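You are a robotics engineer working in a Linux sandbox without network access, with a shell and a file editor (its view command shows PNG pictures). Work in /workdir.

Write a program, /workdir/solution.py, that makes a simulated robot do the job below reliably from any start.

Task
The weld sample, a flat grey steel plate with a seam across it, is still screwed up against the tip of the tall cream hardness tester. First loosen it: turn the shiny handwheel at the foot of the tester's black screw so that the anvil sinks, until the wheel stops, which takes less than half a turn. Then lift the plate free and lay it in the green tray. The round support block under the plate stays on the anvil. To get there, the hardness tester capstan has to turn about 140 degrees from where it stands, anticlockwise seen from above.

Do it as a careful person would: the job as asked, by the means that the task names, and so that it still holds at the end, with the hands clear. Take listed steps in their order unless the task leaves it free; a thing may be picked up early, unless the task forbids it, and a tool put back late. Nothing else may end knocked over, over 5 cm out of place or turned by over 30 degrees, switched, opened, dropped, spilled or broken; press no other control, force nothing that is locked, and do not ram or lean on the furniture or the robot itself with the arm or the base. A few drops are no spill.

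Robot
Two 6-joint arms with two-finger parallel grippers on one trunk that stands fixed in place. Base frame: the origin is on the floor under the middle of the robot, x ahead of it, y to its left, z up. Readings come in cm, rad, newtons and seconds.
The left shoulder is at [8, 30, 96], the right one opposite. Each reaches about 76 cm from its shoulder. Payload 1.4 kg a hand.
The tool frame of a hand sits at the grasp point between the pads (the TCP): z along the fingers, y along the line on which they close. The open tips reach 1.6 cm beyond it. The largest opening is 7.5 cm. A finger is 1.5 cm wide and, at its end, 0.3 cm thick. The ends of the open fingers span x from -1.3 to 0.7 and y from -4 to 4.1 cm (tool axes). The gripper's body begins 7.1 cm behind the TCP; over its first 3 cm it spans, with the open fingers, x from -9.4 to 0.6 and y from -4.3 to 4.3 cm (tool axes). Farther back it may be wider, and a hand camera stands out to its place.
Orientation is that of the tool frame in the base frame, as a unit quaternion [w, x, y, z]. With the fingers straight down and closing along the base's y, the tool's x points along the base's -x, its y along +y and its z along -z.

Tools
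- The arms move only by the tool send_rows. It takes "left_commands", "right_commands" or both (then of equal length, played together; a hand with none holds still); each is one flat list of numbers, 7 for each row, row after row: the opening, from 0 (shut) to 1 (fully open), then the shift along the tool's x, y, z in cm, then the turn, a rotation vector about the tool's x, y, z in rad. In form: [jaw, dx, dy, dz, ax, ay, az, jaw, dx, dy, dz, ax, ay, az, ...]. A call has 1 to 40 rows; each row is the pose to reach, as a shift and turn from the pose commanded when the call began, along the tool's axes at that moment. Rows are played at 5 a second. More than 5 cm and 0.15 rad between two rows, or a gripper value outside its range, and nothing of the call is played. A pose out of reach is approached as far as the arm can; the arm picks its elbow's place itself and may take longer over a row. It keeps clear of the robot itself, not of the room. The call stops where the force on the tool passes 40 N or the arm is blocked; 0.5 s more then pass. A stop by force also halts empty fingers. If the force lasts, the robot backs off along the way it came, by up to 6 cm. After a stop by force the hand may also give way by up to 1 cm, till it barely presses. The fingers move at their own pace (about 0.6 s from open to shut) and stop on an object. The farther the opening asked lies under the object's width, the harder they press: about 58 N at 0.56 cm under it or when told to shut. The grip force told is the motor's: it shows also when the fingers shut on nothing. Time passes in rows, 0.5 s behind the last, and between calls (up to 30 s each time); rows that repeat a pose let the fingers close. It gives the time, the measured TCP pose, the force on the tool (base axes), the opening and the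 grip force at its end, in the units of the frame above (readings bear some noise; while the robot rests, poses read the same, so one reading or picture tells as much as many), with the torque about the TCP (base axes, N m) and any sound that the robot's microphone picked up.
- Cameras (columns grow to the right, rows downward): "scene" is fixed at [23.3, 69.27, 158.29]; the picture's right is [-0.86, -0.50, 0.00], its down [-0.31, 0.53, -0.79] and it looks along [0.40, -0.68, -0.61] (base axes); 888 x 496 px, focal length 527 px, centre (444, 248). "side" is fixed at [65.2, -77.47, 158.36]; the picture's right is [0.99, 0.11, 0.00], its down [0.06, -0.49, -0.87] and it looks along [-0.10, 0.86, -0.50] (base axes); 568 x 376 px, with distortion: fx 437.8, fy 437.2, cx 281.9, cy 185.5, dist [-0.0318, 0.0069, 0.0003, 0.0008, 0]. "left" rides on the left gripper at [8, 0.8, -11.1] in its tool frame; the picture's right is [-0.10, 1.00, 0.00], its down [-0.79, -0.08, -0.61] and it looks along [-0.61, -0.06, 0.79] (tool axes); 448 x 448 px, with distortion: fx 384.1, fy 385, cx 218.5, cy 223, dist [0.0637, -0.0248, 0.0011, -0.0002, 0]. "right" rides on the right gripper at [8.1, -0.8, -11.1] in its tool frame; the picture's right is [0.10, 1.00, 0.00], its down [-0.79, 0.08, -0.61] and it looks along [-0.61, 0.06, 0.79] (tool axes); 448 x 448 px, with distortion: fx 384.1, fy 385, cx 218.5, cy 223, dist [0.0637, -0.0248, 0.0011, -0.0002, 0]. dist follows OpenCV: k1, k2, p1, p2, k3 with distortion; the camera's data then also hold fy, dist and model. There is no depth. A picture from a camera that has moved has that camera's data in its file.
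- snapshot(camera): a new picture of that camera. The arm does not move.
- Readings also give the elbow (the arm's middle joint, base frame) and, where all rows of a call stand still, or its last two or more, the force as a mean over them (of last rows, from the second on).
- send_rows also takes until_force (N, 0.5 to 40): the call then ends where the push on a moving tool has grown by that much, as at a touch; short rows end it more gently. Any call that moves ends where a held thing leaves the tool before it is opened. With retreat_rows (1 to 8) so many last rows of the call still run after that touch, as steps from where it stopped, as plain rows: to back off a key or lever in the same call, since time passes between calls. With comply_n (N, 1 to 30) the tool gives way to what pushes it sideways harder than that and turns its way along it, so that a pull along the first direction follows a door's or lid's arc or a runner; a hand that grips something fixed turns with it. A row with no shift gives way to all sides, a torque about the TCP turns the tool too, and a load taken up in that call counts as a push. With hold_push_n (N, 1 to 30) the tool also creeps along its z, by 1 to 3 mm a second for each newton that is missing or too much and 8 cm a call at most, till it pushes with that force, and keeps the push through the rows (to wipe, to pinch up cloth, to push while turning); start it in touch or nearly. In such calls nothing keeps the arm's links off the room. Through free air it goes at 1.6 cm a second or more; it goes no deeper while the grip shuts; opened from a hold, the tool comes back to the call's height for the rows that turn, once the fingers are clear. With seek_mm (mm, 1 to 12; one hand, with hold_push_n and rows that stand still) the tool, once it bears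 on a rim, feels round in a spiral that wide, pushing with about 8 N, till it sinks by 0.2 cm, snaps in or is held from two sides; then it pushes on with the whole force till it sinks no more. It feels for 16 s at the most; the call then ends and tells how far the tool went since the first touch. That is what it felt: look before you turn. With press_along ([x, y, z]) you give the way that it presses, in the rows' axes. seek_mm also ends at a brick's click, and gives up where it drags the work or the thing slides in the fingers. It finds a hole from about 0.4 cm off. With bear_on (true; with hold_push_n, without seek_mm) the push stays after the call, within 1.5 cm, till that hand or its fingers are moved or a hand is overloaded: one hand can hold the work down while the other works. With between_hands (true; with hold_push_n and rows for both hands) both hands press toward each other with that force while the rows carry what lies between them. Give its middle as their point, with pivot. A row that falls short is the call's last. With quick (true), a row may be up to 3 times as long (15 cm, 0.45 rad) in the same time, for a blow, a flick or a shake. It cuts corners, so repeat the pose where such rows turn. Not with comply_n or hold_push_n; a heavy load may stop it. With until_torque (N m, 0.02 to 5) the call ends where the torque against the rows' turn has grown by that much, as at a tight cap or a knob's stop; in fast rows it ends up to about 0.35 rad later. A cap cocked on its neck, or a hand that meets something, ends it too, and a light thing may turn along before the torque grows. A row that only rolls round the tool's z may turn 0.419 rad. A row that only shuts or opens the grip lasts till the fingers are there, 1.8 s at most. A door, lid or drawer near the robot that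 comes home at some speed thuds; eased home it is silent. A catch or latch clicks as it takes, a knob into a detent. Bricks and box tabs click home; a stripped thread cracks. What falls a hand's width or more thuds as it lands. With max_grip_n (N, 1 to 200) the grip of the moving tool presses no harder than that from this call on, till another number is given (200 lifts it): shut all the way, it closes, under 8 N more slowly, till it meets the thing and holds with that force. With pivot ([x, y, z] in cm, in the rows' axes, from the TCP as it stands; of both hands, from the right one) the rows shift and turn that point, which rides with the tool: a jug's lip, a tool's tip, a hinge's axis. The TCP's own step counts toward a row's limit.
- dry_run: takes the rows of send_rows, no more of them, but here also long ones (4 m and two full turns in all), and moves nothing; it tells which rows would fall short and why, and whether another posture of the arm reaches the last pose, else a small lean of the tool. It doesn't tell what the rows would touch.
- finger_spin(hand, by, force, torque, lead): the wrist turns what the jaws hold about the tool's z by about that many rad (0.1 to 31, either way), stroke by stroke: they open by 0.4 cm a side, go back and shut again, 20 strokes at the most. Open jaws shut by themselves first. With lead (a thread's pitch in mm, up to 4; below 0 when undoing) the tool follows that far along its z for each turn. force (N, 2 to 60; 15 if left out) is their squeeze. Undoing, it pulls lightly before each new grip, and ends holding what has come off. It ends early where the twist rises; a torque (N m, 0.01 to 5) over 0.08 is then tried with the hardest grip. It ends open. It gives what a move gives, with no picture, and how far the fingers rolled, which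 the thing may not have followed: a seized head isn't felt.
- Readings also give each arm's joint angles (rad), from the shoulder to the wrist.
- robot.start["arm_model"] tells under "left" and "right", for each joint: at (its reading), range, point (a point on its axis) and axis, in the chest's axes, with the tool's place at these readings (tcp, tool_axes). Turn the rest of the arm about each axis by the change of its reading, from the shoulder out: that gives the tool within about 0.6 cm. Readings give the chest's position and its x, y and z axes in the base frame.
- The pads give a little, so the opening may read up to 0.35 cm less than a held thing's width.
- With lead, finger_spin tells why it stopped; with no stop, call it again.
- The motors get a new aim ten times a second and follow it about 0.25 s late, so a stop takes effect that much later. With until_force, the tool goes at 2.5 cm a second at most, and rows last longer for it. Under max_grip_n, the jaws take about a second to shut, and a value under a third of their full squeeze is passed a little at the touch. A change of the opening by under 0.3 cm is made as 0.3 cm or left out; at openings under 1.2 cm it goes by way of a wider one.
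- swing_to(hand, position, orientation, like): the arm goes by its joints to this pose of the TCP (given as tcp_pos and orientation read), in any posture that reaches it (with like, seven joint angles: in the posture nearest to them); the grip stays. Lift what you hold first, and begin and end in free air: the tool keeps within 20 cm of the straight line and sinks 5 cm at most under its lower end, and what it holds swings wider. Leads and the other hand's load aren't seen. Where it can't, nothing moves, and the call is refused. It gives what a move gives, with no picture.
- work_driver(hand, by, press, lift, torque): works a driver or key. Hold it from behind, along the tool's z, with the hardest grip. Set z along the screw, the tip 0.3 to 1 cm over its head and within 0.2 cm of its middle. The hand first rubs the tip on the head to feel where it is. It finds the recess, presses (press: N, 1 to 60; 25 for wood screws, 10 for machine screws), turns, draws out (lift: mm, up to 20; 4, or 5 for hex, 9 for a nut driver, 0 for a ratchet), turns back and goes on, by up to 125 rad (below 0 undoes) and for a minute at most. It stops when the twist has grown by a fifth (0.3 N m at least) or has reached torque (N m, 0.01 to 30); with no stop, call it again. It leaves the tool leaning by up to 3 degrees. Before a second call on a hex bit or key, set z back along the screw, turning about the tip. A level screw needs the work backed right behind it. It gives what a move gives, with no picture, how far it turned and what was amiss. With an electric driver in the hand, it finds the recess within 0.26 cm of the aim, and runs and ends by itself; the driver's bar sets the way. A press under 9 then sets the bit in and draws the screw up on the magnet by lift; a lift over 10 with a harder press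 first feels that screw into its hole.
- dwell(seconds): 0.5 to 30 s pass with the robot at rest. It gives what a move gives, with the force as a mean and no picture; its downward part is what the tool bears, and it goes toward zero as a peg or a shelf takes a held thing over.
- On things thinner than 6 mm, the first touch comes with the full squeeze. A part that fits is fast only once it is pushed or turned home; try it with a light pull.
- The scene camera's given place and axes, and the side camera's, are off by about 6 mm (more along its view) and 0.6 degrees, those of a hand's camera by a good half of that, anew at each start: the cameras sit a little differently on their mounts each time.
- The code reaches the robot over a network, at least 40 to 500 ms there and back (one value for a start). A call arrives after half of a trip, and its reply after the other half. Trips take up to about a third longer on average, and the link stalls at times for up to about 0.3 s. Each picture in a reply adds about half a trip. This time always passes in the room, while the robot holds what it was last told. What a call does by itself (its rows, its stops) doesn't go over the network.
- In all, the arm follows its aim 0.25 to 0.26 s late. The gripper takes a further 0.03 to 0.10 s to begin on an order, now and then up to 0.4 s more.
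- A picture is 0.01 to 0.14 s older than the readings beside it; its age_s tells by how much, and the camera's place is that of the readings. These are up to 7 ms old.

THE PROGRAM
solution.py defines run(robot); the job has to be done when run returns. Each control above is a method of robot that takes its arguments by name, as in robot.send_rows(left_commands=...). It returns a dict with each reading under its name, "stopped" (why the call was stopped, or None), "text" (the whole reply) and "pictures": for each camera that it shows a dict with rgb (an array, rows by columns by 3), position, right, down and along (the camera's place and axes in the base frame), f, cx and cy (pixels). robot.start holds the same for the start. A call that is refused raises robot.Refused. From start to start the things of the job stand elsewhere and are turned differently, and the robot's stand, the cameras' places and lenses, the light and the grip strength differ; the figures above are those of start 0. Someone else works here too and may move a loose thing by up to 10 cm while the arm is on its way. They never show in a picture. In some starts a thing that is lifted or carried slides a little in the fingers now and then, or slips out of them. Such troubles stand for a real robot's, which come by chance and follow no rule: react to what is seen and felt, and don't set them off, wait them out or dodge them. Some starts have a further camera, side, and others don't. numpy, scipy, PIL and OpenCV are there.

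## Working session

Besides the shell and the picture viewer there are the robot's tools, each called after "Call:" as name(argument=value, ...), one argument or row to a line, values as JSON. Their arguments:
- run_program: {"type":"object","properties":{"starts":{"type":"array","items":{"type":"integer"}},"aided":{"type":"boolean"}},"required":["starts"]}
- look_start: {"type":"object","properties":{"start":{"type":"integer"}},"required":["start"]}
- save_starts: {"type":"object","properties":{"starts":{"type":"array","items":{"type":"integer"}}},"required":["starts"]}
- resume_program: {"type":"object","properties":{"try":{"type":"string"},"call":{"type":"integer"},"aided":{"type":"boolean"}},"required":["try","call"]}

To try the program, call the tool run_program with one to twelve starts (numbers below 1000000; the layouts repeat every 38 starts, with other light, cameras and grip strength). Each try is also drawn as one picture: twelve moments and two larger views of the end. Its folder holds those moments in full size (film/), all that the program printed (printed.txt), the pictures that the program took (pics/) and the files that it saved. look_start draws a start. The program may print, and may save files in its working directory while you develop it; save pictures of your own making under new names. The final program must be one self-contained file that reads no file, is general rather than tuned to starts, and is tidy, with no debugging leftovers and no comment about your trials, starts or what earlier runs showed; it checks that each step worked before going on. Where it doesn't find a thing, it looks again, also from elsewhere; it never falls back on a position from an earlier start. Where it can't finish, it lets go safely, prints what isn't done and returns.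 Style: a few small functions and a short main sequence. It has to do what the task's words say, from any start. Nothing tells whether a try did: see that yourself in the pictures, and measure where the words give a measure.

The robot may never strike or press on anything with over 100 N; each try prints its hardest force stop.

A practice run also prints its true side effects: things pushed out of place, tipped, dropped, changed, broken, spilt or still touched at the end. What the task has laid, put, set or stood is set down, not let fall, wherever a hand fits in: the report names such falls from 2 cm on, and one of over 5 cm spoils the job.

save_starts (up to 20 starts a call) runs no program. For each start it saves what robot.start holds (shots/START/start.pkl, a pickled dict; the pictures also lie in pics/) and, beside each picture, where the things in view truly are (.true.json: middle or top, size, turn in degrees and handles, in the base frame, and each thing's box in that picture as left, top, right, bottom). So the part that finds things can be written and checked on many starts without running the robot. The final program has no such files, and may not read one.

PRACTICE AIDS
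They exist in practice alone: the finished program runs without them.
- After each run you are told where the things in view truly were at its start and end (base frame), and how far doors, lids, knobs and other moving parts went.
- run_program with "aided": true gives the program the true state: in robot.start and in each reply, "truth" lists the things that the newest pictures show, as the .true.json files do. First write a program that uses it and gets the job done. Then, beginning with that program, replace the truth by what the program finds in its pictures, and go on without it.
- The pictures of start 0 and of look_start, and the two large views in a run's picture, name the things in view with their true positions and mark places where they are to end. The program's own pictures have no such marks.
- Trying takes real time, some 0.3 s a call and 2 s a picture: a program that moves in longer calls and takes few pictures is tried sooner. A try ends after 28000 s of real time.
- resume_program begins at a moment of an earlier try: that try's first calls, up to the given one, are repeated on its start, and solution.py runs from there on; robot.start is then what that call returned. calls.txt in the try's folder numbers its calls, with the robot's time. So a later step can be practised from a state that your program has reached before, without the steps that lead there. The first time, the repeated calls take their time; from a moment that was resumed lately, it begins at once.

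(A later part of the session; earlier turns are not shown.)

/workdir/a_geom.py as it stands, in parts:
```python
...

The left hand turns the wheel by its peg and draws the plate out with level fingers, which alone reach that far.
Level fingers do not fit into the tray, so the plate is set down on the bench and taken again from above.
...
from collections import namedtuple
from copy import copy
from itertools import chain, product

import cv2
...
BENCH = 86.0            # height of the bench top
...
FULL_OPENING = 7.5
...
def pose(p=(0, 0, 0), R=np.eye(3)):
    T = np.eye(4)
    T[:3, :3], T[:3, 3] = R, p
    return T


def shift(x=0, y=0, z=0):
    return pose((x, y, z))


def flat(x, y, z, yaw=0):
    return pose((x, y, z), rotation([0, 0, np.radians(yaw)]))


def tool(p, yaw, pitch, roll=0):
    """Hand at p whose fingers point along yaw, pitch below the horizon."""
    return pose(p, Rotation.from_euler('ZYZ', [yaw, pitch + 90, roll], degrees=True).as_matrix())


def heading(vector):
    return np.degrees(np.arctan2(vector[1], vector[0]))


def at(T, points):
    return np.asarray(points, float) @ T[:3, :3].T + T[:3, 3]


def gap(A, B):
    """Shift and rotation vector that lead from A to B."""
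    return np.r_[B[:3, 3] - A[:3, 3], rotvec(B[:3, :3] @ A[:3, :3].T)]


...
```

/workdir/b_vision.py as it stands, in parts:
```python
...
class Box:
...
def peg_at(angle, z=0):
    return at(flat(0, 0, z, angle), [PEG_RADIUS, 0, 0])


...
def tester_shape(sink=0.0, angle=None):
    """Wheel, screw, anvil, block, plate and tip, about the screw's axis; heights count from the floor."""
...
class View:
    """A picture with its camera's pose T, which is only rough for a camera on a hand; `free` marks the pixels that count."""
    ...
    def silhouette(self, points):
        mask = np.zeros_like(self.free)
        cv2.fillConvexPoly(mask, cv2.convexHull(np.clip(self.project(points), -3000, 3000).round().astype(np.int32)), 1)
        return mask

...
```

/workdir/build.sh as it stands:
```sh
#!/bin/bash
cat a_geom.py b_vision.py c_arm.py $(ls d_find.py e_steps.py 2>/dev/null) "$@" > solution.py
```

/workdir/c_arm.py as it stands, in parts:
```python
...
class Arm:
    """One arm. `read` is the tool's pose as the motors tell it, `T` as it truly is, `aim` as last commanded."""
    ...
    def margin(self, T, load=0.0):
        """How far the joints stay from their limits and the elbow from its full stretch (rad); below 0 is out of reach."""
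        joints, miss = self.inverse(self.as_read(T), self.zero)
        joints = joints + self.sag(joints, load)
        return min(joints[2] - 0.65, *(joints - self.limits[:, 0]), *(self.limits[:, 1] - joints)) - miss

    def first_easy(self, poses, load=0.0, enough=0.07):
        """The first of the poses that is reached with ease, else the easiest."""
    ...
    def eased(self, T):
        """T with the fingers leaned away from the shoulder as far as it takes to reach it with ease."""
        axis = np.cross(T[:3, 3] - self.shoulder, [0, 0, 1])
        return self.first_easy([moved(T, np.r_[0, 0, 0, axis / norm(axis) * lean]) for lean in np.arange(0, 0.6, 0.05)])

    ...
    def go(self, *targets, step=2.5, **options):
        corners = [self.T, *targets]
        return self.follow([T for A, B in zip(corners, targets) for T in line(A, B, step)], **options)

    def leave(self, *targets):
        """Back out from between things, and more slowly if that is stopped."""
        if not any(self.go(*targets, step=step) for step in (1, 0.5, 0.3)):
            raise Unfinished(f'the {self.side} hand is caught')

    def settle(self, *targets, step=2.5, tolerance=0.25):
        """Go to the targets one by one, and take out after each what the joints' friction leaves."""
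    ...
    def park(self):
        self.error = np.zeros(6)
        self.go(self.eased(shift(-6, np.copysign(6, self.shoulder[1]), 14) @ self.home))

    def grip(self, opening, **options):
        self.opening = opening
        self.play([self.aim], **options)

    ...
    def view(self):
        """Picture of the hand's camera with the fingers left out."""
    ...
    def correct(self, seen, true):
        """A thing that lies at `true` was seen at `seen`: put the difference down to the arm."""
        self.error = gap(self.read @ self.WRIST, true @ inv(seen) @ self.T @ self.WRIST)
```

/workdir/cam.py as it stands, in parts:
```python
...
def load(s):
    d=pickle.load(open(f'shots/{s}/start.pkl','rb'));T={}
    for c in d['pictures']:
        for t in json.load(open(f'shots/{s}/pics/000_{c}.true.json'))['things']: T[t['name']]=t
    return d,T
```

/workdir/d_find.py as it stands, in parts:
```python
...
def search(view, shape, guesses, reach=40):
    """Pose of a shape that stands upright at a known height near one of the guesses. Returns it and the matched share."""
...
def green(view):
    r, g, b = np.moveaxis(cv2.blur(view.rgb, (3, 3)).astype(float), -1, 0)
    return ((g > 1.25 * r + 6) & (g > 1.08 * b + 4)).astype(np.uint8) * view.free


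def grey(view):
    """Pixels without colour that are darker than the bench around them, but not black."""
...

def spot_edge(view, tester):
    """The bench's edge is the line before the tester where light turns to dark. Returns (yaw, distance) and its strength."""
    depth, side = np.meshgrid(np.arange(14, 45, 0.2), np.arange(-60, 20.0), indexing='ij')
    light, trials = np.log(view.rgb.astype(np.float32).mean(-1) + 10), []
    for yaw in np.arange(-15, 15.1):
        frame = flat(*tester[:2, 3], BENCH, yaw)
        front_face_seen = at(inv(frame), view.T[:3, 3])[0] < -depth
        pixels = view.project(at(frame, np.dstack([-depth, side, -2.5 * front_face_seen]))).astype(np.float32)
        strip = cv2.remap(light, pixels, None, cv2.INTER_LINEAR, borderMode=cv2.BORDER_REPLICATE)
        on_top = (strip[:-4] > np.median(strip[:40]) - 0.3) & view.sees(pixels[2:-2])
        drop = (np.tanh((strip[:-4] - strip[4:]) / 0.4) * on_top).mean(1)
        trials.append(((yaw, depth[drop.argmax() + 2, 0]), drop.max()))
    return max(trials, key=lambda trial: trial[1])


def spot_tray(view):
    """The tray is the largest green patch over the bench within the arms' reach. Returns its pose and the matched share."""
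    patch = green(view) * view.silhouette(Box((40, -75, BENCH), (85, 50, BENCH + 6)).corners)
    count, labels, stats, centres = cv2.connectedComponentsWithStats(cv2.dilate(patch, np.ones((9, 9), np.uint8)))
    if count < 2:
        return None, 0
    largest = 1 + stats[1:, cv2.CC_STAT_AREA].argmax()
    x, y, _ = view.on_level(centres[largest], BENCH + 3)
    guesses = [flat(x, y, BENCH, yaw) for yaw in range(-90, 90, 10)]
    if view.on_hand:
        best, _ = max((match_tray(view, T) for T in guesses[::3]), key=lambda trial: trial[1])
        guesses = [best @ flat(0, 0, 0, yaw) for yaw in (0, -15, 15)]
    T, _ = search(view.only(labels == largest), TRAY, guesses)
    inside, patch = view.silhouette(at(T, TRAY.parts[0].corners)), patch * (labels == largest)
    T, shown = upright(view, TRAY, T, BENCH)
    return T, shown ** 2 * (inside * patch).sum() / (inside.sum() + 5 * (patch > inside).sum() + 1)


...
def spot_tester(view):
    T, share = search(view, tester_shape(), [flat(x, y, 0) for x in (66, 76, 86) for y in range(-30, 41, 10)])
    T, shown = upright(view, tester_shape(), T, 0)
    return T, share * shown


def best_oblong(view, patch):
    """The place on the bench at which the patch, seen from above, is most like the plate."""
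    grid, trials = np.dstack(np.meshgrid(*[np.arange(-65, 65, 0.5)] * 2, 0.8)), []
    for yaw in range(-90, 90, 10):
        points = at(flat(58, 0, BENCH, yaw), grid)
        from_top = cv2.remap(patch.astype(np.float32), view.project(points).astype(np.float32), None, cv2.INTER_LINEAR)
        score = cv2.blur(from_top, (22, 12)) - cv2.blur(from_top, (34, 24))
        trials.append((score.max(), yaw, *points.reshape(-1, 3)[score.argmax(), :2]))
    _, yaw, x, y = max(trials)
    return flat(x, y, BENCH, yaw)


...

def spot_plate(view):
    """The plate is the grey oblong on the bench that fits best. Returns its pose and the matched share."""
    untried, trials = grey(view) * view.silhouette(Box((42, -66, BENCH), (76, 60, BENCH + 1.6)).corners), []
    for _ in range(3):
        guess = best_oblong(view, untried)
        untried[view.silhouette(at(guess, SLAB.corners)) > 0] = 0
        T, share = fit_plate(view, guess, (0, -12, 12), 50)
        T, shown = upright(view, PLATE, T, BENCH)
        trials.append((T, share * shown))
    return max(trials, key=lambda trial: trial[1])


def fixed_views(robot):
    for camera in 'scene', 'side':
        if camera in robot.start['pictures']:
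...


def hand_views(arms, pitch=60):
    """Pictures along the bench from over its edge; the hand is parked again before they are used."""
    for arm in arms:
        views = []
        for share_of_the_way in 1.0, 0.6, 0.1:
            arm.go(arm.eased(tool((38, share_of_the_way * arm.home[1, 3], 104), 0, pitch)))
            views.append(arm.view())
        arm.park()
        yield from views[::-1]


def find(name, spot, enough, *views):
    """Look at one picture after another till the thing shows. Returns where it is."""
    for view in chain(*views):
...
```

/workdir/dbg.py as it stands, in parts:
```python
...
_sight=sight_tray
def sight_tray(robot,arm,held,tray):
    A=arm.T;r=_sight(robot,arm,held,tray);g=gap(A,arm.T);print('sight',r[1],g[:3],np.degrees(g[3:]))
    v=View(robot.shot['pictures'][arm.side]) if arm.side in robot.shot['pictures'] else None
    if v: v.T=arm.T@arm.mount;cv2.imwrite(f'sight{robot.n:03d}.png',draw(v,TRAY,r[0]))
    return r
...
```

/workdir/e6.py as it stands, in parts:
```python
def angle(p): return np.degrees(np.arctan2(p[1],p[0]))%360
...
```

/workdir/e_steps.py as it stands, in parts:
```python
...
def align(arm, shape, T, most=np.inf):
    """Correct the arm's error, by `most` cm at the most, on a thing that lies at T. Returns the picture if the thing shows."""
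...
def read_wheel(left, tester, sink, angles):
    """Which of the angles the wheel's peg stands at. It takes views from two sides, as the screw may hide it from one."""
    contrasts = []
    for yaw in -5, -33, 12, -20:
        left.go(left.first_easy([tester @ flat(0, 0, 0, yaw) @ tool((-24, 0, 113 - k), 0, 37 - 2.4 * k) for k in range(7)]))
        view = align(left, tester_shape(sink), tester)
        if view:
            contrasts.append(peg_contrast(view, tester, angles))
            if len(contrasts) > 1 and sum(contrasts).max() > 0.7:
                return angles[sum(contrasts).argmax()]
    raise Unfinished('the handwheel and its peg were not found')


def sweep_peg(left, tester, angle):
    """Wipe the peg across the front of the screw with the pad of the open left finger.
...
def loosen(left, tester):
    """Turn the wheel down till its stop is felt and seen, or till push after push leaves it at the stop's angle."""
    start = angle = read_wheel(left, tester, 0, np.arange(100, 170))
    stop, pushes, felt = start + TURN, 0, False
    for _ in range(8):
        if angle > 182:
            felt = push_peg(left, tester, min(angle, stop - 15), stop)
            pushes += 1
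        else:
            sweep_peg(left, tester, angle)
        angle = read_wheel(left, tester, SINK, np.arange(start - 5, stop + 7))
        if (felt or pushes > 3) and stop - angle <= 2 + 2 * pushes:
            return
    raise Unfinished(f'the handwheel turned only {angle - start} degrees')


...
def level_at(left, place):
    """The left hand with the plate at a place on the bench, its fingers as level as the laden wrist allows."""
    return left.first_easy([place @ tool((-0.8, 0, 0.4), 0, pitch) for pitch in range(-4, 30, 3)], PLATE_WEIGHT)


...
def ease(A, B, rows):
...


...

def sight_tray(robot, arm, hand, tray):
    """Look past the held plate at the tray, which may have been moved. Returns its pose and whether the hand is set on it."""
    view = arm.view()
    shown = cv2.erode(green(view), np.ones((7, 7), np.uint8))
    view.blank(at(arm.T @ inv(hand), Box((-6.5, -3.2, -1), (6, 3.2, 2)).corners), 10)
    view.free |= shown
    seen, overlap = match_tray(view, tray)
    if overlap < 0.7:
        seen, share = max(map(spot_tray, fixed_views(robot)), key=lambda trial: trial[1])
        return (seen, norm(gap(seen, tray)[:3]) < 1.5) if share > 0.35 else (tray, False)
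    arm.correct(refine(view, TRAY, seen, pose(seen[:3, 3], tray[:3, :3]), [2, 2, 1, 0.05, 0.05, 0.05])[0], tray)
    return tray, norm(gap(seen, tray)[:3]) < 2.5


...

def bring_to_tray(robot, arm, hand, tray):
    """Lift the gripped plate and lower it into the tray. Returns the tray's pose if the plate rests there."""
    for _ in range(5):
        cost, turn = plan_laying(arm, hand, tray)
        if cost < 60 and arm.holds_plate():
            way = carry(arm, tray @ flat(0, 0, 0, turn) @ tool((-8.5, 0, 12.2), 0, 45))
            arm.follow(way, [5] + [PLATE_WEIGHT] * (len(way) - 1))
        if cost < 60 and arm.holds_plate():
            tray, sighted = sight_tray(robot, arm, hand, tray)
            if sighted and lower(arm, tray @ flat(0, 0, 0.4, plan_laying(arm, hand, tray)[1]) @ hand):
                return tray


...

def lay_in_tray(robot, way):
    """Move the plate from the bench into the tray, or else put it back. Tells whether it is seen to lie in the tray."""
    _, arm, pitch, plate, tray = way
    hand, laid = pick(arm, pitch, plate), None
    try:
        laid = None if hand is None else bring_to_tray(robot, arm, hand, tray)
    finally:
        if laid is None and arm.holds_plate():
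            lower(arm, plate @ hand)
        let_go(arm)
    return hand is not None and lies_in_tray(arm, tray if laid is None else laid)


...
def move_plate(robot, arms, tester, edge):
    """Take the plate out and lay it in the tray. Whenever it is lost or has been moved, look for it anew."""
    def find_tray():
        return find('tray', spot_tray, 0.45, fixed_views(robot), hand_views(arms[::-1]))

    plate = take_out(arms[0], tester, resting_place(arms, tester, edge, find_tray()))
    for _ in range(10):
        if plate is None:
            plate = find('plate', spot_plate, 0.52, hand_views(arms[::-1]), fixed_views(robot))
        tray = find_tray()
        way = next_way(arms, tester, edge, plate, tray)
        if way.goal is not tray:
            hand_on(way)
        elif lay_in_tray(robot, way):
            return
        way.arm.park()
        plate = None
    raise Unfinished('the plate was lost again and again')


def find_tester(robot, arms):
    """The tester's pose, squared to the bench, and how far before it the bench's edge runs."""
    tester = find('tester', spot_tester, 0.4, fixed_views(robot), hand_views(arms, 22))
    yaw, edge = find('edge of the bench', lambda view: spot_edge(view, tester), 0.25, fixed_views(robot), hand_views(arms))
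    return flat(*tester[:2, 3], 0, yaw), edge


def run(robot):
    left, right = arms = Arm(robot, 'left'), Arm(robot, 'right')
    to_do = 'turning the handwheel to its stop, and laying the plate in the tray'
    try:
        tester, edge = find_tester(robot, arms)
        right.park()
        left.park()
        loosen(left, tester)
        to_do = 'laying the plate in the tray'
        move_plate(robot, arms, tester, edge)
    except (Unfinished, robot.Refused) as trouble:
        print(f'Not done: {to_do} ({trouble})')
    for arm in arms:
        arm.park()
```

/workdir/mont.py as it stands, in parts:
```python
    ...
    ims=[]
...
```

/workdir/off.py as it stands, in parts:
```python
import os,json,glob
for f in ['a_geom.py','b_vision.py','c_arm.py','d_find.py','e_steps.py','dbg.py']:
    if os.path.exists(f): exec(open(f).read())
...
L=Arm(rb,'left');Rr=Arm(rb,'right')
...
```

View /workdir/m.png

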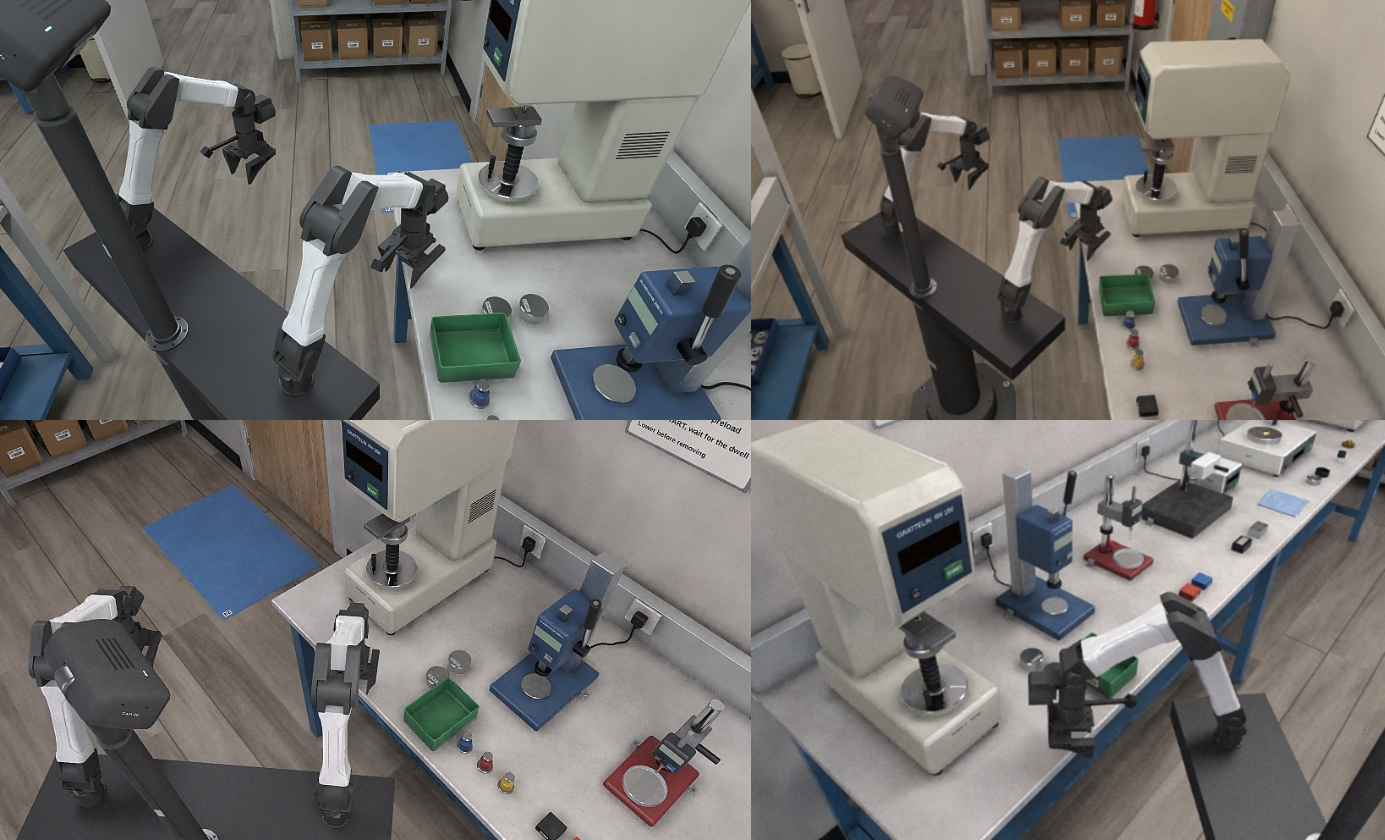

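```bash
cd /workdir && cat cam.py | head -30 && cat > t44.py <<'E'
exec(open('off.py').read())
np.set_printoptions(precision=1,suppress=True,linewidth=200)
for s in list(range(26))+[60,98,136,174]:
    d,Tr=load(s);piv=np.array(Tr['hardness tester capstan']['pivot']);t_=Tr['tested tray'];yaw=Tr['weld sample']['yaw']
    yaw=(yaw+90)%180-90
    T=flat(*piv[:2],0,yaw);I=inv(T)
    print(s,'piv',piv[:2],yaw,'L',at(I,[8,30,96])[:2],'R',at(I,[8,-30,96])[:2],'tray',at(I,t_['centre'])[:2],round(t_['yaw']-yaw),'cams',[ (c,np.array(p['position']).round().astype(int).tolist()) for c,p in d['pictures'].items() if c in('scene','side')])
print(load(22)[1].keys())
E
python3 t44.py
```

```text
import numpy as np, cv2, pickle, json
def project(p,P):
    P=np.asarray(P,float)-p['position']
    x=P@p['right'];y=P@p['down'];z=P@p['along']
    x=x/z;y=y/z
    if 'dist' in p:
        k1,k2,p1,p2,k3=p['dist'];r2=x*x+y*y
        g=1+k1*r2+k2*r2*r2+k3*r2**3
        x,y=x*g+2*p1*x*y+p2*(r2+2*x*x),y*g+p1*(r2+2*y*y)+2*p2*x*y
    return np.stack([p['f']*x+p['cx'],p.get('fy',p['f'])*y+p['cy']],-1)
def load(s):
    d=pickle.load(open(f'shots/{s}/start.pkl','rb'));T={}
    for c in d['pictures']:
        for t in json.load(open(f'shots/{s}/pics/000_{c}.true.json'))['things']: T[t['name']]=t
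    return d,T
0 piv [79.2 20. ] 0.0 L [-71.2  10. ] R [-71.2 -50. ] tray [-19.4 -26. ] -23 cams [('scene', [23, 69, 158]), ('side', [65, -77, 158])]
1 piv [74.2  5. ] 0.0 L [-66.2  25. ] R [-66.2 -35. ] tray [-17.3 -44.2] 179 cams [('scene', [-16, -92, 180]), ('side', [92, -78, 162])]
2 piv [74.2  5. ] 0.0 L [-66.2  25. ] R [-66.2 -35. ] tray [-17.3 -41.8] 179 cams [('scene', [-6, -58, 161]), ('side', [49, -86, 161])]
3 piv [74.2 25. ] 0.0 L [-66.2   5. ] R [-66.2 -55. ] tray [-17.3 -44.6] 179 cams [('scene', [-33, 62, 174]), ('side', [23, -45, 184])]
4 piv [74.2  5. ] 0.0 L [-66.2  25. ] R [-66.2 -35. ] tray [-22.3 -33. ] -78 cams [('scene', [22, -51, 184]), ('side', [20, 43, 184])]
5 piv [79.2 20. ] 0.0 L [-71.2  10. ] R [-71.2 -50. ] tray [-23.1 -33.7] 90 cams [('scene', [25, -49, 182]), ('side', [18, 58, 170])]
6 piv [74.2  5. ] 0.0 L [-66.2  25. ] R [-66.2 -35. ] tray [-17.3 -40.3] 179 cams [('scene', [11, -64, 171]), ('side', [-24, -111, 217])]
7 piv [74.2  5. ] 0.0 L [-66.2  25. ] R [-66.2 -35. ] tray [-17.3 -36.8] 179 cams [('scene', [1, -56, 166]), ('side', [82, -73, 166])]
8 piv [74.2 15. ] 0.0 L [-66.2  15. ] R [-66.2 -45. ] tray [-17.3 -34.6] 179 cams [('scene', [-2, 52, 158]), ('side', [100, -97, 174])]
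9 piv [79.2 20. ] 0.0 L [-71.2  10. ] R [-71.2 -50. ] tray [-17.3 -46.9] 179 cams [('scene', [95, -68, 164]), ('side', [24, 66, 164])]
10 piv [74.2 20. ] 0.0 L [-66.2  10. ] R [-66.2 -50. ] tray [-20.6 -35.9] 87 cams [('scene', [24, 66, 164]), ('side', [96, -97, 176])]
11 piv [74.2  5. ] 0.0 L [-66.2  25. ] R [-66.2 -35. ] tray [-19.1 -27.4] 91 cams [('scene', [83, -71, 157]), ('side', [-22, 77, 173])]
12 piv [79.2 20. ] 0.0 L [-71.2  10. ] R [-71.2 -50. ] tray [-17.3 -34.8] 179 cams [('scene', [3, 46, 217]), ('side', [39, -72, 215])]
13 piv [79.2 25. ] 0.0 L [-71.2   5. ] R [-71.2 -55. ] tray [-17.3 -45.6] 179 cams [('scene', [17, -65, 160]), ('side', [82, -106, 177])]
14 piv [79.2 20. ] 0.0 L [-71.2  10. ] R [-71.2 -50. ] tray [-17.3 -40.2] 179 cams [('scene', [7, 52, 166]), ('side', [32, -68, 167])]
15 piv [79.2 20. ] 0.0 L [-71.2  10. ] R [-71.2 -50. ] tray [-17.3 -40.1] 179 cams [('scene', [23, -44, 184]), ('side', [-24, 69, 177])]
16 piv [74.2  5. ] 0.0 L [-66.2  25. ] R [-66.2 -35. ] tray [-17.3 -34. ] 179 cams [('scene', [8, 54, 165]), ('side', [48, -75, 165])]
17 piv [79.2 20. ] 0.0 L [-71.2  10. ] R [-71.2 -50. ] tray [-17.3 -43.4] 179 cams [('scene', [20, 54, 175]), ('side', [-3, -105, 225])]
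18 piv [74.2  5. ] 0.0 L [-66.2  25. ] R [-66.2 -35. ] tray [-20.7 -29.2] 179 cams [('scene', [5, 58, 166]), ('side', [20, -62, 173])]
19 piv [74.2  5. ] 0.0 L [-66.2  25. ] R [-66.2 -35. ] tray [-17.3 -37.9] 179 cams [('scene', [25, -72, 167]), ('side', [0, -128, 210])]
20 piv [74.2  5. ] 0.0 L [-66.2  25. ] R [-66.2 -35. ] tray [-17.3 -25.8] 179 cams [('scene', [24, -43, 185]), ('side', [17, 60, 168])]
21 piv [74.2  5. ] 0.0 L [-66.2  25. ] R [-66.2 -35. ] tray [-17.3 -36.3] 179 cams [('scene', [23, -53, 184]), ('side', [10, 60, 161])]
22 piv [ 73.7 -38.3] -45.0 L [-94.8   1.8] R [-52.3 -40.6] tray [-17.3 -39.5] 179 cams [('scene', [-21, -74, 177]), ('side', [-67, -112, 221])]
23 piv [74.2  5. ] 0.0 L [-66.2  25. ] R [-66.2 -35. ] tray [-17.3 -23.5] 179 cams [('scene', [23, 56, 175]), ('side', [36, -67, 169])]
24 piv [74.2  5. ] 0.0 L [-66.2  25. ] R [-66.2 -35. ] tray [-14.2 -21. ] -18 cams [('scene', [87, -67, 164]), ('side', [20, -39, 186])]
25 piv [74.2  5. ] 0.0 L [-66.2  25. ] R [-66.2 -35. ] tray [-17.3 -32.2] 179 cams [('scene', [14, 50, 175]), ('side', [-20, 93, 226])]
60 piv [ 73.7 -38.3] -45.0 L [-94.8   1.8] R [-52.3 -40.6] tray [-17.3 -39.5] 179 cams [('scene', [-44, -44, 220]), ('side', [51, 47, 191])]
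98 piv [ 73.7 -38.3] -45.0 L [-94.8   1.8] R [-52.3 -40.6] tray [-17.3 -39.5] 179 cams [('scene', [-23, -58, 185]), ('side', [33, 53, 185])]
136 piv [ 73.7 -38.3] -45.0 L [-94.8   1.8] R [-52.3 -40.6] tray [-17.3 -39.5] 179 cams [('scene', [0, -90, 179]), ('side', [-36, -40, 179])]
174 piv [ 73.7 -38.3] -45.0 L [-94.8   1.8] R [-52.3 -40.6] tray [-17.3 -39.5] 179 cams [('scene', [-23, -79, 169]), ('side', [-70, -122, 209])]
dict_keys(['hardness tester capstan', 'weld sample', 'tested tray inside', 'hardness test block', 'tested tray', 'spring plunger', 'blue plunger pin', 'red plunger pin', 'hardness tester anvil'])
```

```bash
cd /workdir && cat > t45.py <<'E'
exec(open('off.py').read())
np.set_printoptions(precision=2,suppress=True,linewidth=200)
print(L.limits.T)
stands=[(-74.2,-5,0),(-74.2,-25,0),(-79.2,-20,0),(-79.2,-25,0),(-74.2,-35,0),(-74.2,5,0),(-74.2,15,0)]+[(-79.2,y,45) for y in (5,-5,-15,-25,-30,-35)]+[(-79.2,y,-45) for y in (10,-5,-15,-25,-35,-45)]
for bx,by,yaw in stands:
    tester=inv(flat(bx,by,0,yaw));A=min((L,Rr),key=lambda a:norm(a.shoulder[:2]-tester[:2,3]))
    sh=at(inv(tester),A.shoulder);st=heading(-sh);m=lambda T,l=0:'%5.2f'%A.margin(T,l)
    pad=lambda side,y=-25: tester @ flat(0, 0, 0, y) @ tool((-5.1, side, 103.2), 0, 0, -35) @ shift(-0.6, -FULL_OPENING / 2)
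    f=pad(peg_at(155)[1]+2.6)
    print((bx,by,yaw),A.side[0],sh[:2],'st %3.0f'%st,'| sweep',m(shift(z=2)@f@shift(z=-9)),m(f),m(pad(-7.5)),
      '| pull',*[m(tester@tool(peg_at(130,103.5),y,15)@shift(z=-b))+m(tester@tool(peg_at(250,103.5),y,15)) for y,b in ((10,9),(20,9),(20,0),(30,0))],
      '| push',*[m(tester@tool(peg_at(a,103.6),min(st,0)+.2*(a-270),2,-35)@shift(.3,0,-2.4-d)) for a,d in ((182+max(0,st),9),(182+max(0,st),0),(270,-2.4))],
      '| anvil',*[m(tester@tool((x,0,119.2),0,-12)@shift(z=-b)) for x,b in ((-1.5,1.5),(-16,0),(-18,0))])
    print('      views',*['%d:'%y+m(A.first_easy([tester @ flat(0, 0, 0, y) @ tool((-24, 0, 113 - k), 0, 37 - 2.4 * k) for k in range(7)])) for y in (st+8,st-20,st+25,st-7)])
E
python3 t45.py
```

```text
[[-2.58 -1.54  0.03 -1.54  0.03 -2.06]
 [ 3.02  2.06  3.05  1.54  3.11  2.06]]
(-74.2, -5, 0) l [-66.2   25.01] st -21 | sweep  0.92  0.65  0.73 | pull  0.64-4.43  0.37-6.26 -0.29-6.26 -3.07-8.42 | push  0.83  0.77  0.07 | anvil  0.08  0.93  0.90
      views -12: 0.48 -40: 0.14 4: 0.16 -27: 0.48
(-74.2, -25, 0) l [-66.2    5.01] st  -4 | sweep  0.81  0.68  0.88 | pull  1.05 0.38  0.95 0.23  0.56 0.23  0.43-0.09 | push  0.79  0.90  0.64 | anvil  0.62  0.92  0.92
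      views 3: 0.69 -24: 0.45 20: 0.27 -11: 0.69
(-79.2, -20, 0) l [-71.2   10.01] st  -8 | sweep  0.86  0.33  0.72 | pull  0.72-2.75  0.57-2.84 -0.10-2.84 -1.64-4.53 | push  0.86  0.68  0.05 | anvil  0.09  0.95  0.93
      views 0: 0.40 -28: 0.25 16: 0.24 -15: 0.40
(-79.2, -25, 0) l [-71.2    5.01] st  -4 | sweep  0.80  0.27  0.76 | pull  0.77-0.78  0.65-2.85  0.05-2.85 -0.48-3.03 | push  0.85  0.72  0.18 | anvil  0.19  0.94  0.93
      views 3: 0.43 -24: 0.09 20: 0.27 -11: 0.44
(-74.2, -35, 0) l [-66.2   -4.99] st   4 | sweep  0.60  0.49  0.90 | pull  1.05 0.51  1.01 0.43  0.58 0.43  0.50 0.28 | push  0.80  0.92  0.69 | anvil  0.62  0.92  0.92
      views 12: 0.68 -15: 0.46 29: 0.26 -2: 0.70
(-74.2, 5, 0) r [-66.2  -24.99] st  21 | sweep -1.24 -4.84  0.56 | pull  0.66 0.26  0.73 0.27  0.05 0.27  0.04 0.21 | push  0.59  0.50  0.32 | anvil  0.08  0.93  0.90
      views 28: 0.46 0: 0.18 45: 0.10 13: 0.49
(-74.2, 15, 0) r [-66.2  -14.99] st  13 | sweep  0.45  0.03  0.73 | pull  0.93 0.48  0.93 0.45  0.44 0.45  0.39 0.35 | push  0.70  0.82  0.59 | anvil  0.47  0.90  0.89
      views 20: 0.61 -7: 0.38 37: 0.13 5: 0.64
(-79.2, 5, 45) r [-52.34 -10.55] st  11 | sweep  0.28  0.48  0.67 | pull  0.85 1.08  0.83 1.11  1.09 1.11  1.11 1.02 | push  0.53  0.74  0.77 | anvil  0.90  0.76  0.71
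      views 19: 0.67 -8: 0.50 36: 0.44 4: 0.66
(-79.2, -5, 45) r [-52.34 -20.55] st  21 | sweep  0.13  0.32  0.43 | pull  1.04 1.18  0.98 1.17  1.11 1.17  1.12 1.19 | push  0.39  0.60  0.82 | anvil  0.90  0.74  0.69
      views 29: 0.70 1: 0.55 46: 0.48 14: 0.71
(-79.2, -15, 45) r [-52.34 -30.55] st  30 | sweep -10.72  0.02  0.25 | pull  0.86 0.97  1.11 1.02  0.78 1.02  0.82 1.03 | push  0.31  0.49  0.88 | anvil  0.76  0.57  0.52
      views 38: 0.75 10: 0.60 55: 0.50 23: 0.75
(-79.2, -25, 45) r [-52.34 -40.55] st  38 | sweep -6.16 -6.35  0.12 | pull  0.51 0.59  0.72 0.68  0.21 0.68  0.33 0.73 | push  0.24  0.41  0.54 | anvil  0.15  0.45  0.43
      views 45: 0.70 17: 0.46 62: 0.28 30: 0.69
(-79.2, -30, 45) r [-52.34 -45.55] st  41 | sweep -10.14 -9.82 -0.00 | pull  0.07 0.28  0.43 0.42 -1.82 0.42 -0.34 0.50 | push  0.22  0.08  0.16 | anvil -1.54  0.40  0.39
      views 49: 0.53 21: 0.26 66: 0.24 34: 0.55
(-79.2, -35, 45) r [-52.34 -50.55] st  44 | sweep -14.21 -13.45 -3.71 | pull -3.32-0.74 -0.13-0.02 -4.51-0.02 -3.40 0.15 | push -0.26 -3.18 -2.71 | anvil -6.17 -0.41 -0.11
      views 52: 0.33 24: 0.19 69: 0.15 37: 0.34
(-79.2, 10, -45) l [-52.32  25.56] st -26 | sweep  0.69  0.79  0.80 | pull  0.62 0.50  0.42 0.22  0.58 0.22  0.40-1.13 | push  0.64  0.76  0.88 | anvil  0.88  0.64  0.60
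      views -18: 0.73 -46: 0.59 -1: 0.47 -33: 0.74
(-79.2, -5, -45) l [-52.32  10.56] st -11 | sweep  0.66  0.78  0.74 | pull  0.86 0.90  0.70 0.69  0.87 0.69  0.66 0.51 | push  0.47  0.71  0.77 | anvil  0.88  0.76  0.71
      views -3: 0.65 -31: 0.54 13: 0.39 -18: 0.68
(-79.2, -15, -45) l [-52.32   0.56] st  -1 | sweep  0.60  0.79  0.69 | pull  0.78 1.11  0.82 0.89  1.04 0.89  0.88 0.69 | push  0.43  0.69  0.76 | anvil  0.92  0.69  0.66
      views 7: 0.63 -20: 0.52 24: 0.35 -7: 0.66
(-79.2, -25, -45) l [-52.32  -9.44] st  10 | sweep  0.36  0.56  0.76 | pull  0.80 1.07  0.81 1.11  1.06 1.11  1.10 0.92 | push  0.55  0.74  0.76 | anvil  0.91  0.71  0.67
      views 18: 0.64 -9: 0.54 35: 0.36 3: 0.66
(-79.2, -35, -45) l [-52.32 -19.44] st  20 | sweep  0.18  0.38  0.52 | pull  0.96 1.13  0.92 1.13  1.20 1.13  1.20 1.16 | push  0.46  0.67  0.79 | anvil  0.90  0.83  0.79
      views 28: 0.68 0: 0.58 45: 0.40 13: 0.71
(-79.2, -45, -45) l [-52.32 -29.44] st  29 | sweep  0.07  0.24  0.32 | pull  0.93 1.09  1.07 1.12  0.93 1.12  0.96 1.11 | push  0.35  0.54  0.88 | anvil  0.85  0.63  0.58
      views 37: 0.72 9: 0.62 54: 0.44 22: 0.75
```

```bash
cd /workdir && mkdir -p v2src && cp a_geom.py b_vision.py c_arm.py d_find.py e_steps.py dbg.py v2src/ && python3 - <<'E'
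import re
def sub(f,pairs):
    s=open(f).read()
    for a,b in pairs:
        assert s.count(a)==1,(f,a,s.count(a))
        s=s.replace(a,b)
    open(f,'w').write(s)
sub('a_geom.py',[
("The left hand turns the wheel by its peg and draws","The nearer hand turns the wheel by its peg and draws"),
("from copy import copy\n","from copy import copy\nfrom functools import partial\n"),
('''def flat(x, y, z, yaw=0):''','''def along(frame, x=0, y=0, z=0):
    """A shift along the axes of a frame."""
    return pose(frame[:3, :3] @ [x, y, z])


def flat(x, y, z, yaw=0):'''),
])
sub('d_find.py',[
("""    for yaw in np.arange(-15, 15.1):
""","""    for yaw in round(heading(tester[:, 0])) + np.arange(-25, 26):
"""),
('''def spot_edge(view, tester):''','''def spot_edge(tester, view):'''),
('''def spot_tray(view):
    """The tray is the largest green patch over the bench within the arms' reach. Returns its pose and the matched share."""
    patch = green(view) * view.silhouette(Box((40, -75, BENCH), (85, 50, BENCH + 6)).corners)
''','''def spot_tray(tester, view):
    """The tray is the largest green patch over the front of the bench. Returns its pose and the matched share."""
    patch = green(view) * view.silhouette(at(tester, Box((-36, -80, BENCH), (8, 40, BENCH + 6)).corners))
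'''),
('''    T, share = search(view, tester_shape(), [flat(x, y, 0) for x in (66, 76, 86) for y in range(-30, 41, 10)])
''','''    places = product(range(-60, 61, 20), (66, 76, 86), range(-30, 41, 10))
    T, share = search(view, tester_shape(), [flat(0, 0, 0, yaw) @ shift(x, y) for yaw, x, y in places])
'''),
('''def best_oblong(view, patch):
    """The place on the bench at which the patch, seen from above, is most like the plate."""
''','''def best_oblong(view, patch, middle):
    """The place on the bench about the middle at which the patch, seen from above, is most like the plate."""
'''),
("at(flat(58, 0, BENCH, yaw), grid)","at(flat(*middle[:2], BENCH, yaw), grid)"),
('''def spot_plate(view):
    """The plate is the grey oblong on the bench that fits best. Returns its pose and the matched share."""
    untried, trials = grey(view) * view.silhouette(Box((42, -66, BENCH), (76, 60, BENCH + 1.6)).corners), []
    for _ in range(3):
        guess = best_oblong(view, untried)
''','''def spot_plate(tester, view):
    """The plate is the grey oblong on the front of the bench that fits best. Returns its pose and the matched share."""
    front = at(tester, Box((-34, -75, BENCH), (0, 40, BENCH + 1.6)).corners)
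    untried, trials = grey(view) * view.silhouette(front), []
    for _ in range(3):
        guess = best_oblong(view, untried, front.mean(0))
'''),
('''def hand_views(arms, pitch=60):
    """Pictures along the bench from over its edge; the hand is parked again before they are used."""
    for arm in arms:
        views = []
        for share_of_the_way in 1.0, 0.6, 0.1:
            arm.go(arm.eased(tool((38, share_of_the_way * arm.home[1, 3], 104), 0, pitch)))
            views.append(arm.view())
        arm.park()
        yield from views[::-1]
''','''def hand_views(arm, poses):
    """Pictures from these poses; the hand is parked again before they are used."""
    views = []
    for T in poses:
        arm.go(arm.eased(T))
        views.append(arm.view())
    arm.park()
    return views


def views_around(arms):
    for arm in arms:
        yield from hand_views(arm, [flat(*arm.shoulder[:2], 0, yaw) @ tool((30, 0, 104), 0, 22) for yaw in (-35, 0, 35)])


def views_of_bench(arms, tester):
    """Pictures of the front of the bench, each stretch by the nearer hand; close to its shoulder it looks more steeply."""
    spots = at(tester, [(-22, y, BENCH) for y in range(-48, 13, 12)])
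    for arm in arms[::-1]:
        rays = [spot - arm.shoulder for spot in spots if nearest(arms, spot) is arm]
        yield from hand_views(arm, [tool(arm.shoulder + ray, heading(ray), np.interp(norm(ray), (30, 45), (82, 60)))
                                    @ shift(4, 0, -23) for ray in rays])[::-1]
'''),
])
sub('c_arm.py',[
('''        self.error = gap(self.read @ self.WRIST, true @ inv(seen) @ self.T @ self.WRIST)
''','''        self.error = gap(self.read @ self.WRIST, true @ inv(seen) @ self.T @ self.WRIST)


def nearest(arms, point):
    return min(arms, key=lambda arm: norm(arm.shoulder - point))
''')])
s=open('e_steps.py').read()
head,tail=s.split('def run(robot):')
head=re.sub(r'\bleft\b(?=[.,)])','arm',head)
open('e_steps.py','w').write(head+'def run(robot):'+tail)
sub('e_steps.py',[
('''def read_wheel(arm, tester, sink, angles):''','''def bearing(arm, tester):
    """The yaw, in the tester's frame, of a hand that points from its shoulder straight at the screw."""
    return heading(-at(inv(tester), arm.shoulder))


def read_wheel(arm, tester, sink, angles):'''),
("    for yaw in -5, -33, 12, -20:\n","    for yaw in max(0, bearing(arm, tester)) + np.array([-5, -33, 12, -20]):\n"),
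("""    arm.leave(shift(y=1.5) @ arm.T, shift(y=1.5, z=2) @ arm.T @ shift(z=-8))
""","""    arm.leave(along(tester, y=1.5) @ arm.T, along(tester, y=1.5, z=2) @ arm.T @ shift(z=-8))


def pull_peg(arm, tester, angle):
    \"\"\"Draw the peg across the front of the screw, in a grip so light that it can turn between the pads.\"\"\"
    def holding(angle, distance=0):
        return tester @ tool(peg_at(angle, 103.5), 20, 15) @ shift(z=-distance)

    arm.go(holding(angle, 10))
    sighted = align(arm, tester_shape(0, angle), tester)
    arm.grip(4)
    arm.settle(holding(angle, 5), tolerance=0.4)
    align(arm, tester_shape(0, angle), tester, most=1 if sighted else 2.5)
    arm.settle(holding(angle), step=1, tolerance=0.4)
    arm.grip(0, max_grip_n=1)
    arm.go(*[holding(a) for a in np.linspace(angle, 255, 14)], step=0.5)
    arm.grip(4, max_grip_n=200)
    arm.leave(along(tester, y=1) @ arm.T @ shift(z=-1), along(tester, y=1) @ arm.T @ shift(z=-10))
    arm.grip(FULL_OPENING)
"""),
("""    straight = heading(-at(inv(tester), arm.shoulder))
""","""    straight = min(0, bearing(arm, tester))
"""),
('''    """Turn the wheel down till its stop is felt and seen, or till push after push leaves it at the stop's angle."""
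''','''    """Turn the wheel down till its stop is felt and seen, or till push after push leaves it at the stop's angle.

    A hand that comes from the right cannot get behind the peg at first, so it pulls where one from the left wipes.
    """
    bring_round, far_enough = (sweep_peg, 182) if bearing(arm, tester) < 10 else (pull_peg, 215)
'''),
("        if angle > 182:\n","        if angle > far_enough:\n"),
("            sweep_peg(arm, tester, angle)\n        angle","            bring_round(arm, tester, angle)\n        angle"),
("The left hand with the plate","The hand with the plate"),
("ease(arm.T, shift(-15, 0, 0.3) @ arm.T, 11)","ease(arm.T, along(tester, -15, 0, 0.3) @ arm.T, 11)"),
("""        down = level_at(arm, shift(-outward) @ place)
        way += ease(way[-1], shift(inward, 0, 12) @ down, 13) + ease(shift(inward, 0, 12) @ down, down, 10) + [down] * 4
""","""        down = level_at(arm, along(tester, -outward) @ place)
        above = along(tester, inward, 0, 12) @ down
        way += ease(way[-1], above, 13) + ease(above, down, 10) + [down] * 4
"""),
("arm.leave(shift(-2, 0, rise / 3) @ arm.T, shift(-7, 0, rise) @ arm.T)","arm.leave(along(tester, -2, 0, rise / 3) @ arm.T, along(tester, -7, 0, rise) @ arm.T)"),
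("def sight_tray(robot, arm, hand, tray):","def sight_tray(arm, hand, tray, look_again):"),
("max(map(spot_tray, fixed_views(robot)), key=lambda trial: trial[1])","look_again()"),
("def bring_to_tray(robot, arm, hand, tray):","def bring_to_tray(arm, hand, tray, look_again):"),
("sight_tray(robot, arm, hand, tray)\n            if","sight_tray(arm, hand, tray, look_again)\n            if"),
("def lay_in_tray(robot, way):","def lay_in_tray(way, look_again):"),
("bring_to_tray(robot, arm, hand, tray)\n    finally","bring_to_tray(arm, hand, tray, look_again)\n    finally"),
("""        return find('tray', spot_tray, 0.45, fixed_views(robot), hand_views(arms[::-1]))
""","""        return find('tray', partial(spot_tray, tester), 0.45, fixed_views(robot), views_of_bench(arms, tester))

    def glance_at_tray():
        return max((spot_tray(tester, view) for view in fixed_views(robot)), key=lambda trial: trial[1])
"""),
("find('plate', spot_plate, 0.52, hand_views(arms[::-1]), fixed_views(robot))","find('plate', partial(spot_plate, tester), 0.52, views_of_bench(arms, tester), fixed_views(robot))"),
("elif lay_in_tray(robot, way):","elif lay_in_tray(way, glance_at_tray):"),
("hand_views(arms, 22))","views_around(arms))"),
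("lambda view: spot_edge(view, tester), 0.25, fixed_views(robot), hand_views(arms))","partial(spot_edge, tester), 0.25, fixed_views(robot), views_of_bench(arms, tester))"),
("""    left, right = arms = Arm(robot, 'left'), Arm(robot, 'right')
""","""    arms = [Arm(robot, 'left'), Arm(robot, 'right')]
"""),
("""        right.park()
        left.park()
        loosen(left, tester)
""","""        arms.sort(key=lambda arm: norm(arm.shoulder - tester[:3, 3]))
        for arm in arms:
            arm.park()
        loosen(arms[0], tester)
"""),
])
sub('dbg.py',[
("""def sight_tray(robot,arm,held,tray):
    A=arm.T;r=_sight(robot,arm,held,tray);""","""def sight_tray(arm,held,tray,again):
    robot=arm.robot;A=arm.T;r=_sight(arm,held,tray,again);""")])
E
grep -n "left\|right" e_steps.py d_find.py; ./build.sh; awk 'length>130' solution.py
cat > t46.py <<'E'
exec(open('off.py').read())
import time,sys
for s in map(int,sys.argv[1:]):
    d,Tr=load(s);piv=np.array(Tr['hardness tester capstan']['pivot']);t_=Tr['tested tray'];yaw=(Tr['weld sample']['yaw']+90)%180-90
    o=[]
    for c in ('scene','side'):
        v=View(d['pictures'][c]);t=time.time()
        T,sh=spot_tester(v);t1=time.time()-t
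        (y,e),es=spot_edge(T,v)
        TT=flat(*piv[:2],0,yaw)
        R,ts=spot_tray(TT,v)
        o+=[T[:2,3]-piv[:2],'%4.0f %.2f %.0fs'%(heading(T[:,0])-yaw,sh,t1),'e %3.0f %.1f %.2f'%(y-yaw,e,es),'tr',R is not None and R[:2,3]-t_['centre'][:2],'%.2f |'%ts]
    print(s,*o,flush=True)
E
(python3 t46.py 22 60 98 136 174 0 1 2 3 4 5 6 7 8 9 > o1.txt &  python3 t46.py $(seq 10 21) 23 24 25 > o2.txt; wait); cat o1.txt o2.txt
```

```text
e_steps.py:34:    """Wipe the peg across the front of the screw with the pad of the open left finger.
e_steps.py:93:    A hand that comes from the right cannot get behind the peg at first, so it pulls where one from the left wipes.
e_steps.py:391:    arms = [Arm(robot, 'left'), Arm(robot, 'right')]
d_find.py:6:    """Pose of a shape that stands upright at a known height near one of the guesses. Returns it and the matched share."""
d_find.py:21:def upright(view, shape, T, z):
d_find.py:22:    """A fitted pose set upright at the height z, and the share of its outline that lies in the picture."""
d_find.py:69:    T, shown = upright(view, TRAY, T, BENCH)
d_find.py:108:    T, shown = upright(view, tester_shape(), T, 0)
d_find.py:145:        T, shown = upright(view, PLATE, T, BENCH)
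22 [ 0.1 -1.3]    4 0.59 1s e  -1 27.4 0.50 tr [ 0. -1.] 0.94 | [-1.6  0.4]    4 0.60 1s e   0 27.6 0.68 tr [-0.9  0.7] 0.80 |
60 [ 0.1 -1.2]    3 0.69 1s e   0 28.0 0.72 tr [-0.  -1.2] 0.91 | [-0.3 -0.4]   -1 0.54 1s e   0 28.2 0.75 tr [-0.2 -0.4] 0.25 |
98 [-2.5  0.2]    3 0.56 1s e   0 27.0 0.39 tr [-1.6  0.3] 0.91 | [ 0.5 -1.6]   -1 0.64 1s e   0 28.6 0.89 tr [ 0.1 -1.3] 0.56 |
136 [0.8 0.9]    3 0.57 1s e   0 28.0 0.37 tr [ 0.2 -0.1] 0.93 | [0.2 0.8]    5 0.63 1s e   0 28.0 0.61 tr [0.4 0.6] 0.89 |
174 [2.5 1. ]    1 0.68 1s e   0 29.0 0.60 tr [0.4 0.6] 0.88 | [0.7 1. ]    4 0.61 1s e   0 28.2 0.68 tr [0.5 1. ] 0.86 |
0 [ 0.9 -0.1]   -2 0.57 1s e   0 27.8 0.39 tr [ 1.5 -0.5] 0.77 | [ 0.  -0.6]   -1 0.61 1s e   0 27.8 0.40 tr [0.1 0.3] 0.82 |
1 [0. 0.]    1 0.64 1s e   0 27.8 0.52 tr [ 0.2 -0.1] 0.89 | [-1.1 -1. ]    2 0.60 1s e   1 28.0 0.59 tr [-0.7 -0.7] 0.83 |
2 [-2.4 -2. ]    2 0.51 1s e   0 27.0 0.46 tr [-1.1 -0.5] 0.83 | [0.1 1.8]   -0 0.70 1s e   0 28.6 0.38 tr [-0.4  0.8] 0.93 |
3 [ 1.  -1.5]   -2 0.62 1s e  -1 27.8 0.62 tr [ 0.9 -1.2] 0.83 | [1.1 1.2]    2 0.60 1s e   0 28.2 0.52 tr [0.9 0.8] 0.72 |
4 [-0.7 -0.1]    2 0.66 1s e   0 27.6 0.59 tr [-0.6 -0. ] 0.78 | [ 0.  -0.2]   -3 0.58 1s e   0 27.8 0.57 tr [0. 0.] 0.87 |
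5 [0.5 1.4]    1 0.63 1s e   0 28.2 0.45 tr [-0.3  1.2] 0.86 | [-0.  -0.1]   -2 0.57 1s e   0 28.4 0.36 tr [-0.4  0. ] 0.94 |
6 [-0.3  0.9]    1 0.67 1s e   0 28.2 0.47 tr [-0.4  0.5] 0.86 | [-1.2  0.6]   -0 0.70 1s e   0 27.8 0.51 tr [-0.7  0.8] 0.81 |
7 [-1.  -1.8]    1 0.56 1s e   0 27.4 0.31 tr [-0.1 -1.1] 0.60 | [-0.3  0.4]   -0 0.63 1s e   0 28.0 0.51 tr [-0.2  0.1] 0.87 |
8 [ 2.5 -0.6]    0 0.67 1s e   0 28.6 0.50 tr [ 2.  -0.6] 0.78 | [0.5 1. ]    0 0.61 1s e   0 28.0 0.58 tr [0.3 0.6] 0.82 |
9 [0.4 0.9]    1 0.56 1s e   0 27.6 0.55 tr [0.5 0.8] 0.83 | [ 0.  -0.2]   -1 0.55 1s e   0 26.8 0.41 tr [0.4 0.2] 0.74 |
10 [0.3 0.5]   -0 0.51 1s e   0 27.8 0.47 tr [0.5 1. ] 0.89 | [ 0.1 -0.6]    3 0.64 1s e   0 27.8 0.35 tr [0.3 0.2] 0.68 |
11 [-0.3 -0.7]    1 0.58 1s e   0 28.4 0.41 tr [-0.4 -0.7] 0.86 | [-1.2  1.1]   -2 0.60 1s e   0 27.4 0.47 tr [-0.4  0.9] 0.82 |
12 [-0.  -0.8]   -3 0.48 1s e   0 27.2 0.55 tr [-0.1 -0.7] 0.83 | [0.3 0.7]   -0 0.58 1s e   0 28.0 0.74 tr [0.2 0.5] 0.90 |
13 [2.4 1.9]    1 0.75 1s e  -1 27.4 0.38 tr [1.6 1. ] 0.49 | [0.  2.6]    0 0.66 1s e   0 28.0 0.73 tr [0.2 1.1] 0.77 |
14 [ 0.7 -0. ]   -0 0.58 1s e   1 26.8 0.44 tr [ 1.2 -0.4] 0.83 | [-0.1  0.5]   -0 0.70 1s e   0 28.0 0.52 tr [-0.3  0.3] 0.61 |
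15 [-0.8 -0.2]    3 0.64 1s e   0 27.8 0.58 tr [-0.5 -0.2] 0.77 | [ 0.6 -0.5]   -2 0.63 1s e   0 28.4 0.53 tr [ 0.6 -1. ] 0.80 |
16 [-0.8  0.5]   -2 0.50 1s e   0 27.4 0.42 tr [-0.   0.6] 0.70 | [0.3 0.2]   -1 0.58 1s e   0 27.8 0.43 tr [0.6 0.9] 0.89 |
17 [ 0.  -1.6]   -4 0.49 1s e   0 27.4 0.50 tr [-0.2 -2.1] 0.85 | [-0.8 -1.1]    1 0.61 1s e   0 27.0 0.43 tr [-0.5 -0.7] 0.65 |
18 [1.3 0.7]   -1 0.56 1s e   1 26.6 0.54 tr [2.1 0.6] 0.80 | [-0.2  0.5]    2 0.64 1s e   0 27.8 0.54 tr [-0.3  0.4] 0.76 |
19 [-0.3 -0.1]   -1 0.60 1s e   0 27.6 0.33 tr [-0.1  0.5] 0.87 | [0.2 0.5]    1 0.68 1s e   0 28.2 0.47 tr [0.2 0.5] 0.85 |
20 [-0.6 -0.5]    4 0.56 1s e   0 27.8 0.45 tr [-0.6 -0.6] 0.76 | [-0.   0.5]   -3 0.57 1s e   0 27.4 0.45 tr [0.7 0.5] 0.75 |
21 [0.1 0. ]    2 0.61 1s e   0 28.4 0.47 tr [-0.1 -0.4] 0.68 | [-0.2 -0.2]   -1 0.59 1s e   0 28.0 0.32 tr [-0.  -0.6] 0.62 |
23 [ 0.2 -0.1]   -1 0.57 1s e   0 27.8 0.56 tr [ 0.4 -0.5] 0.80 | [ 0.1 -1. ]    1 0.54 1s e  -1 27.4 0.19 tr [ 0.4 -0.6] 0.28 |
24 [ 0.5 -1.4]    1 0.52 1s e   0 28.0 0.55 tr [ 0.3 -0.7] 0.83 | [0.1 0.2]    3 0.60 1s e   0 27.8 0.45 tr [0.1 0.3] 0.89 |
25 [0.2 1. ]   -3 0.50 1s e   0 27.6 0.60 tr [0.7 1.9] 0.75 | [-2.   0.9]   -1 0.66 1s e   0 27.8 0.53 tr [-1.8  1.3] 0.69 |
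```

```bash
cd /workdir && ./build.sh dbg.py
```

```text
(no output)
```

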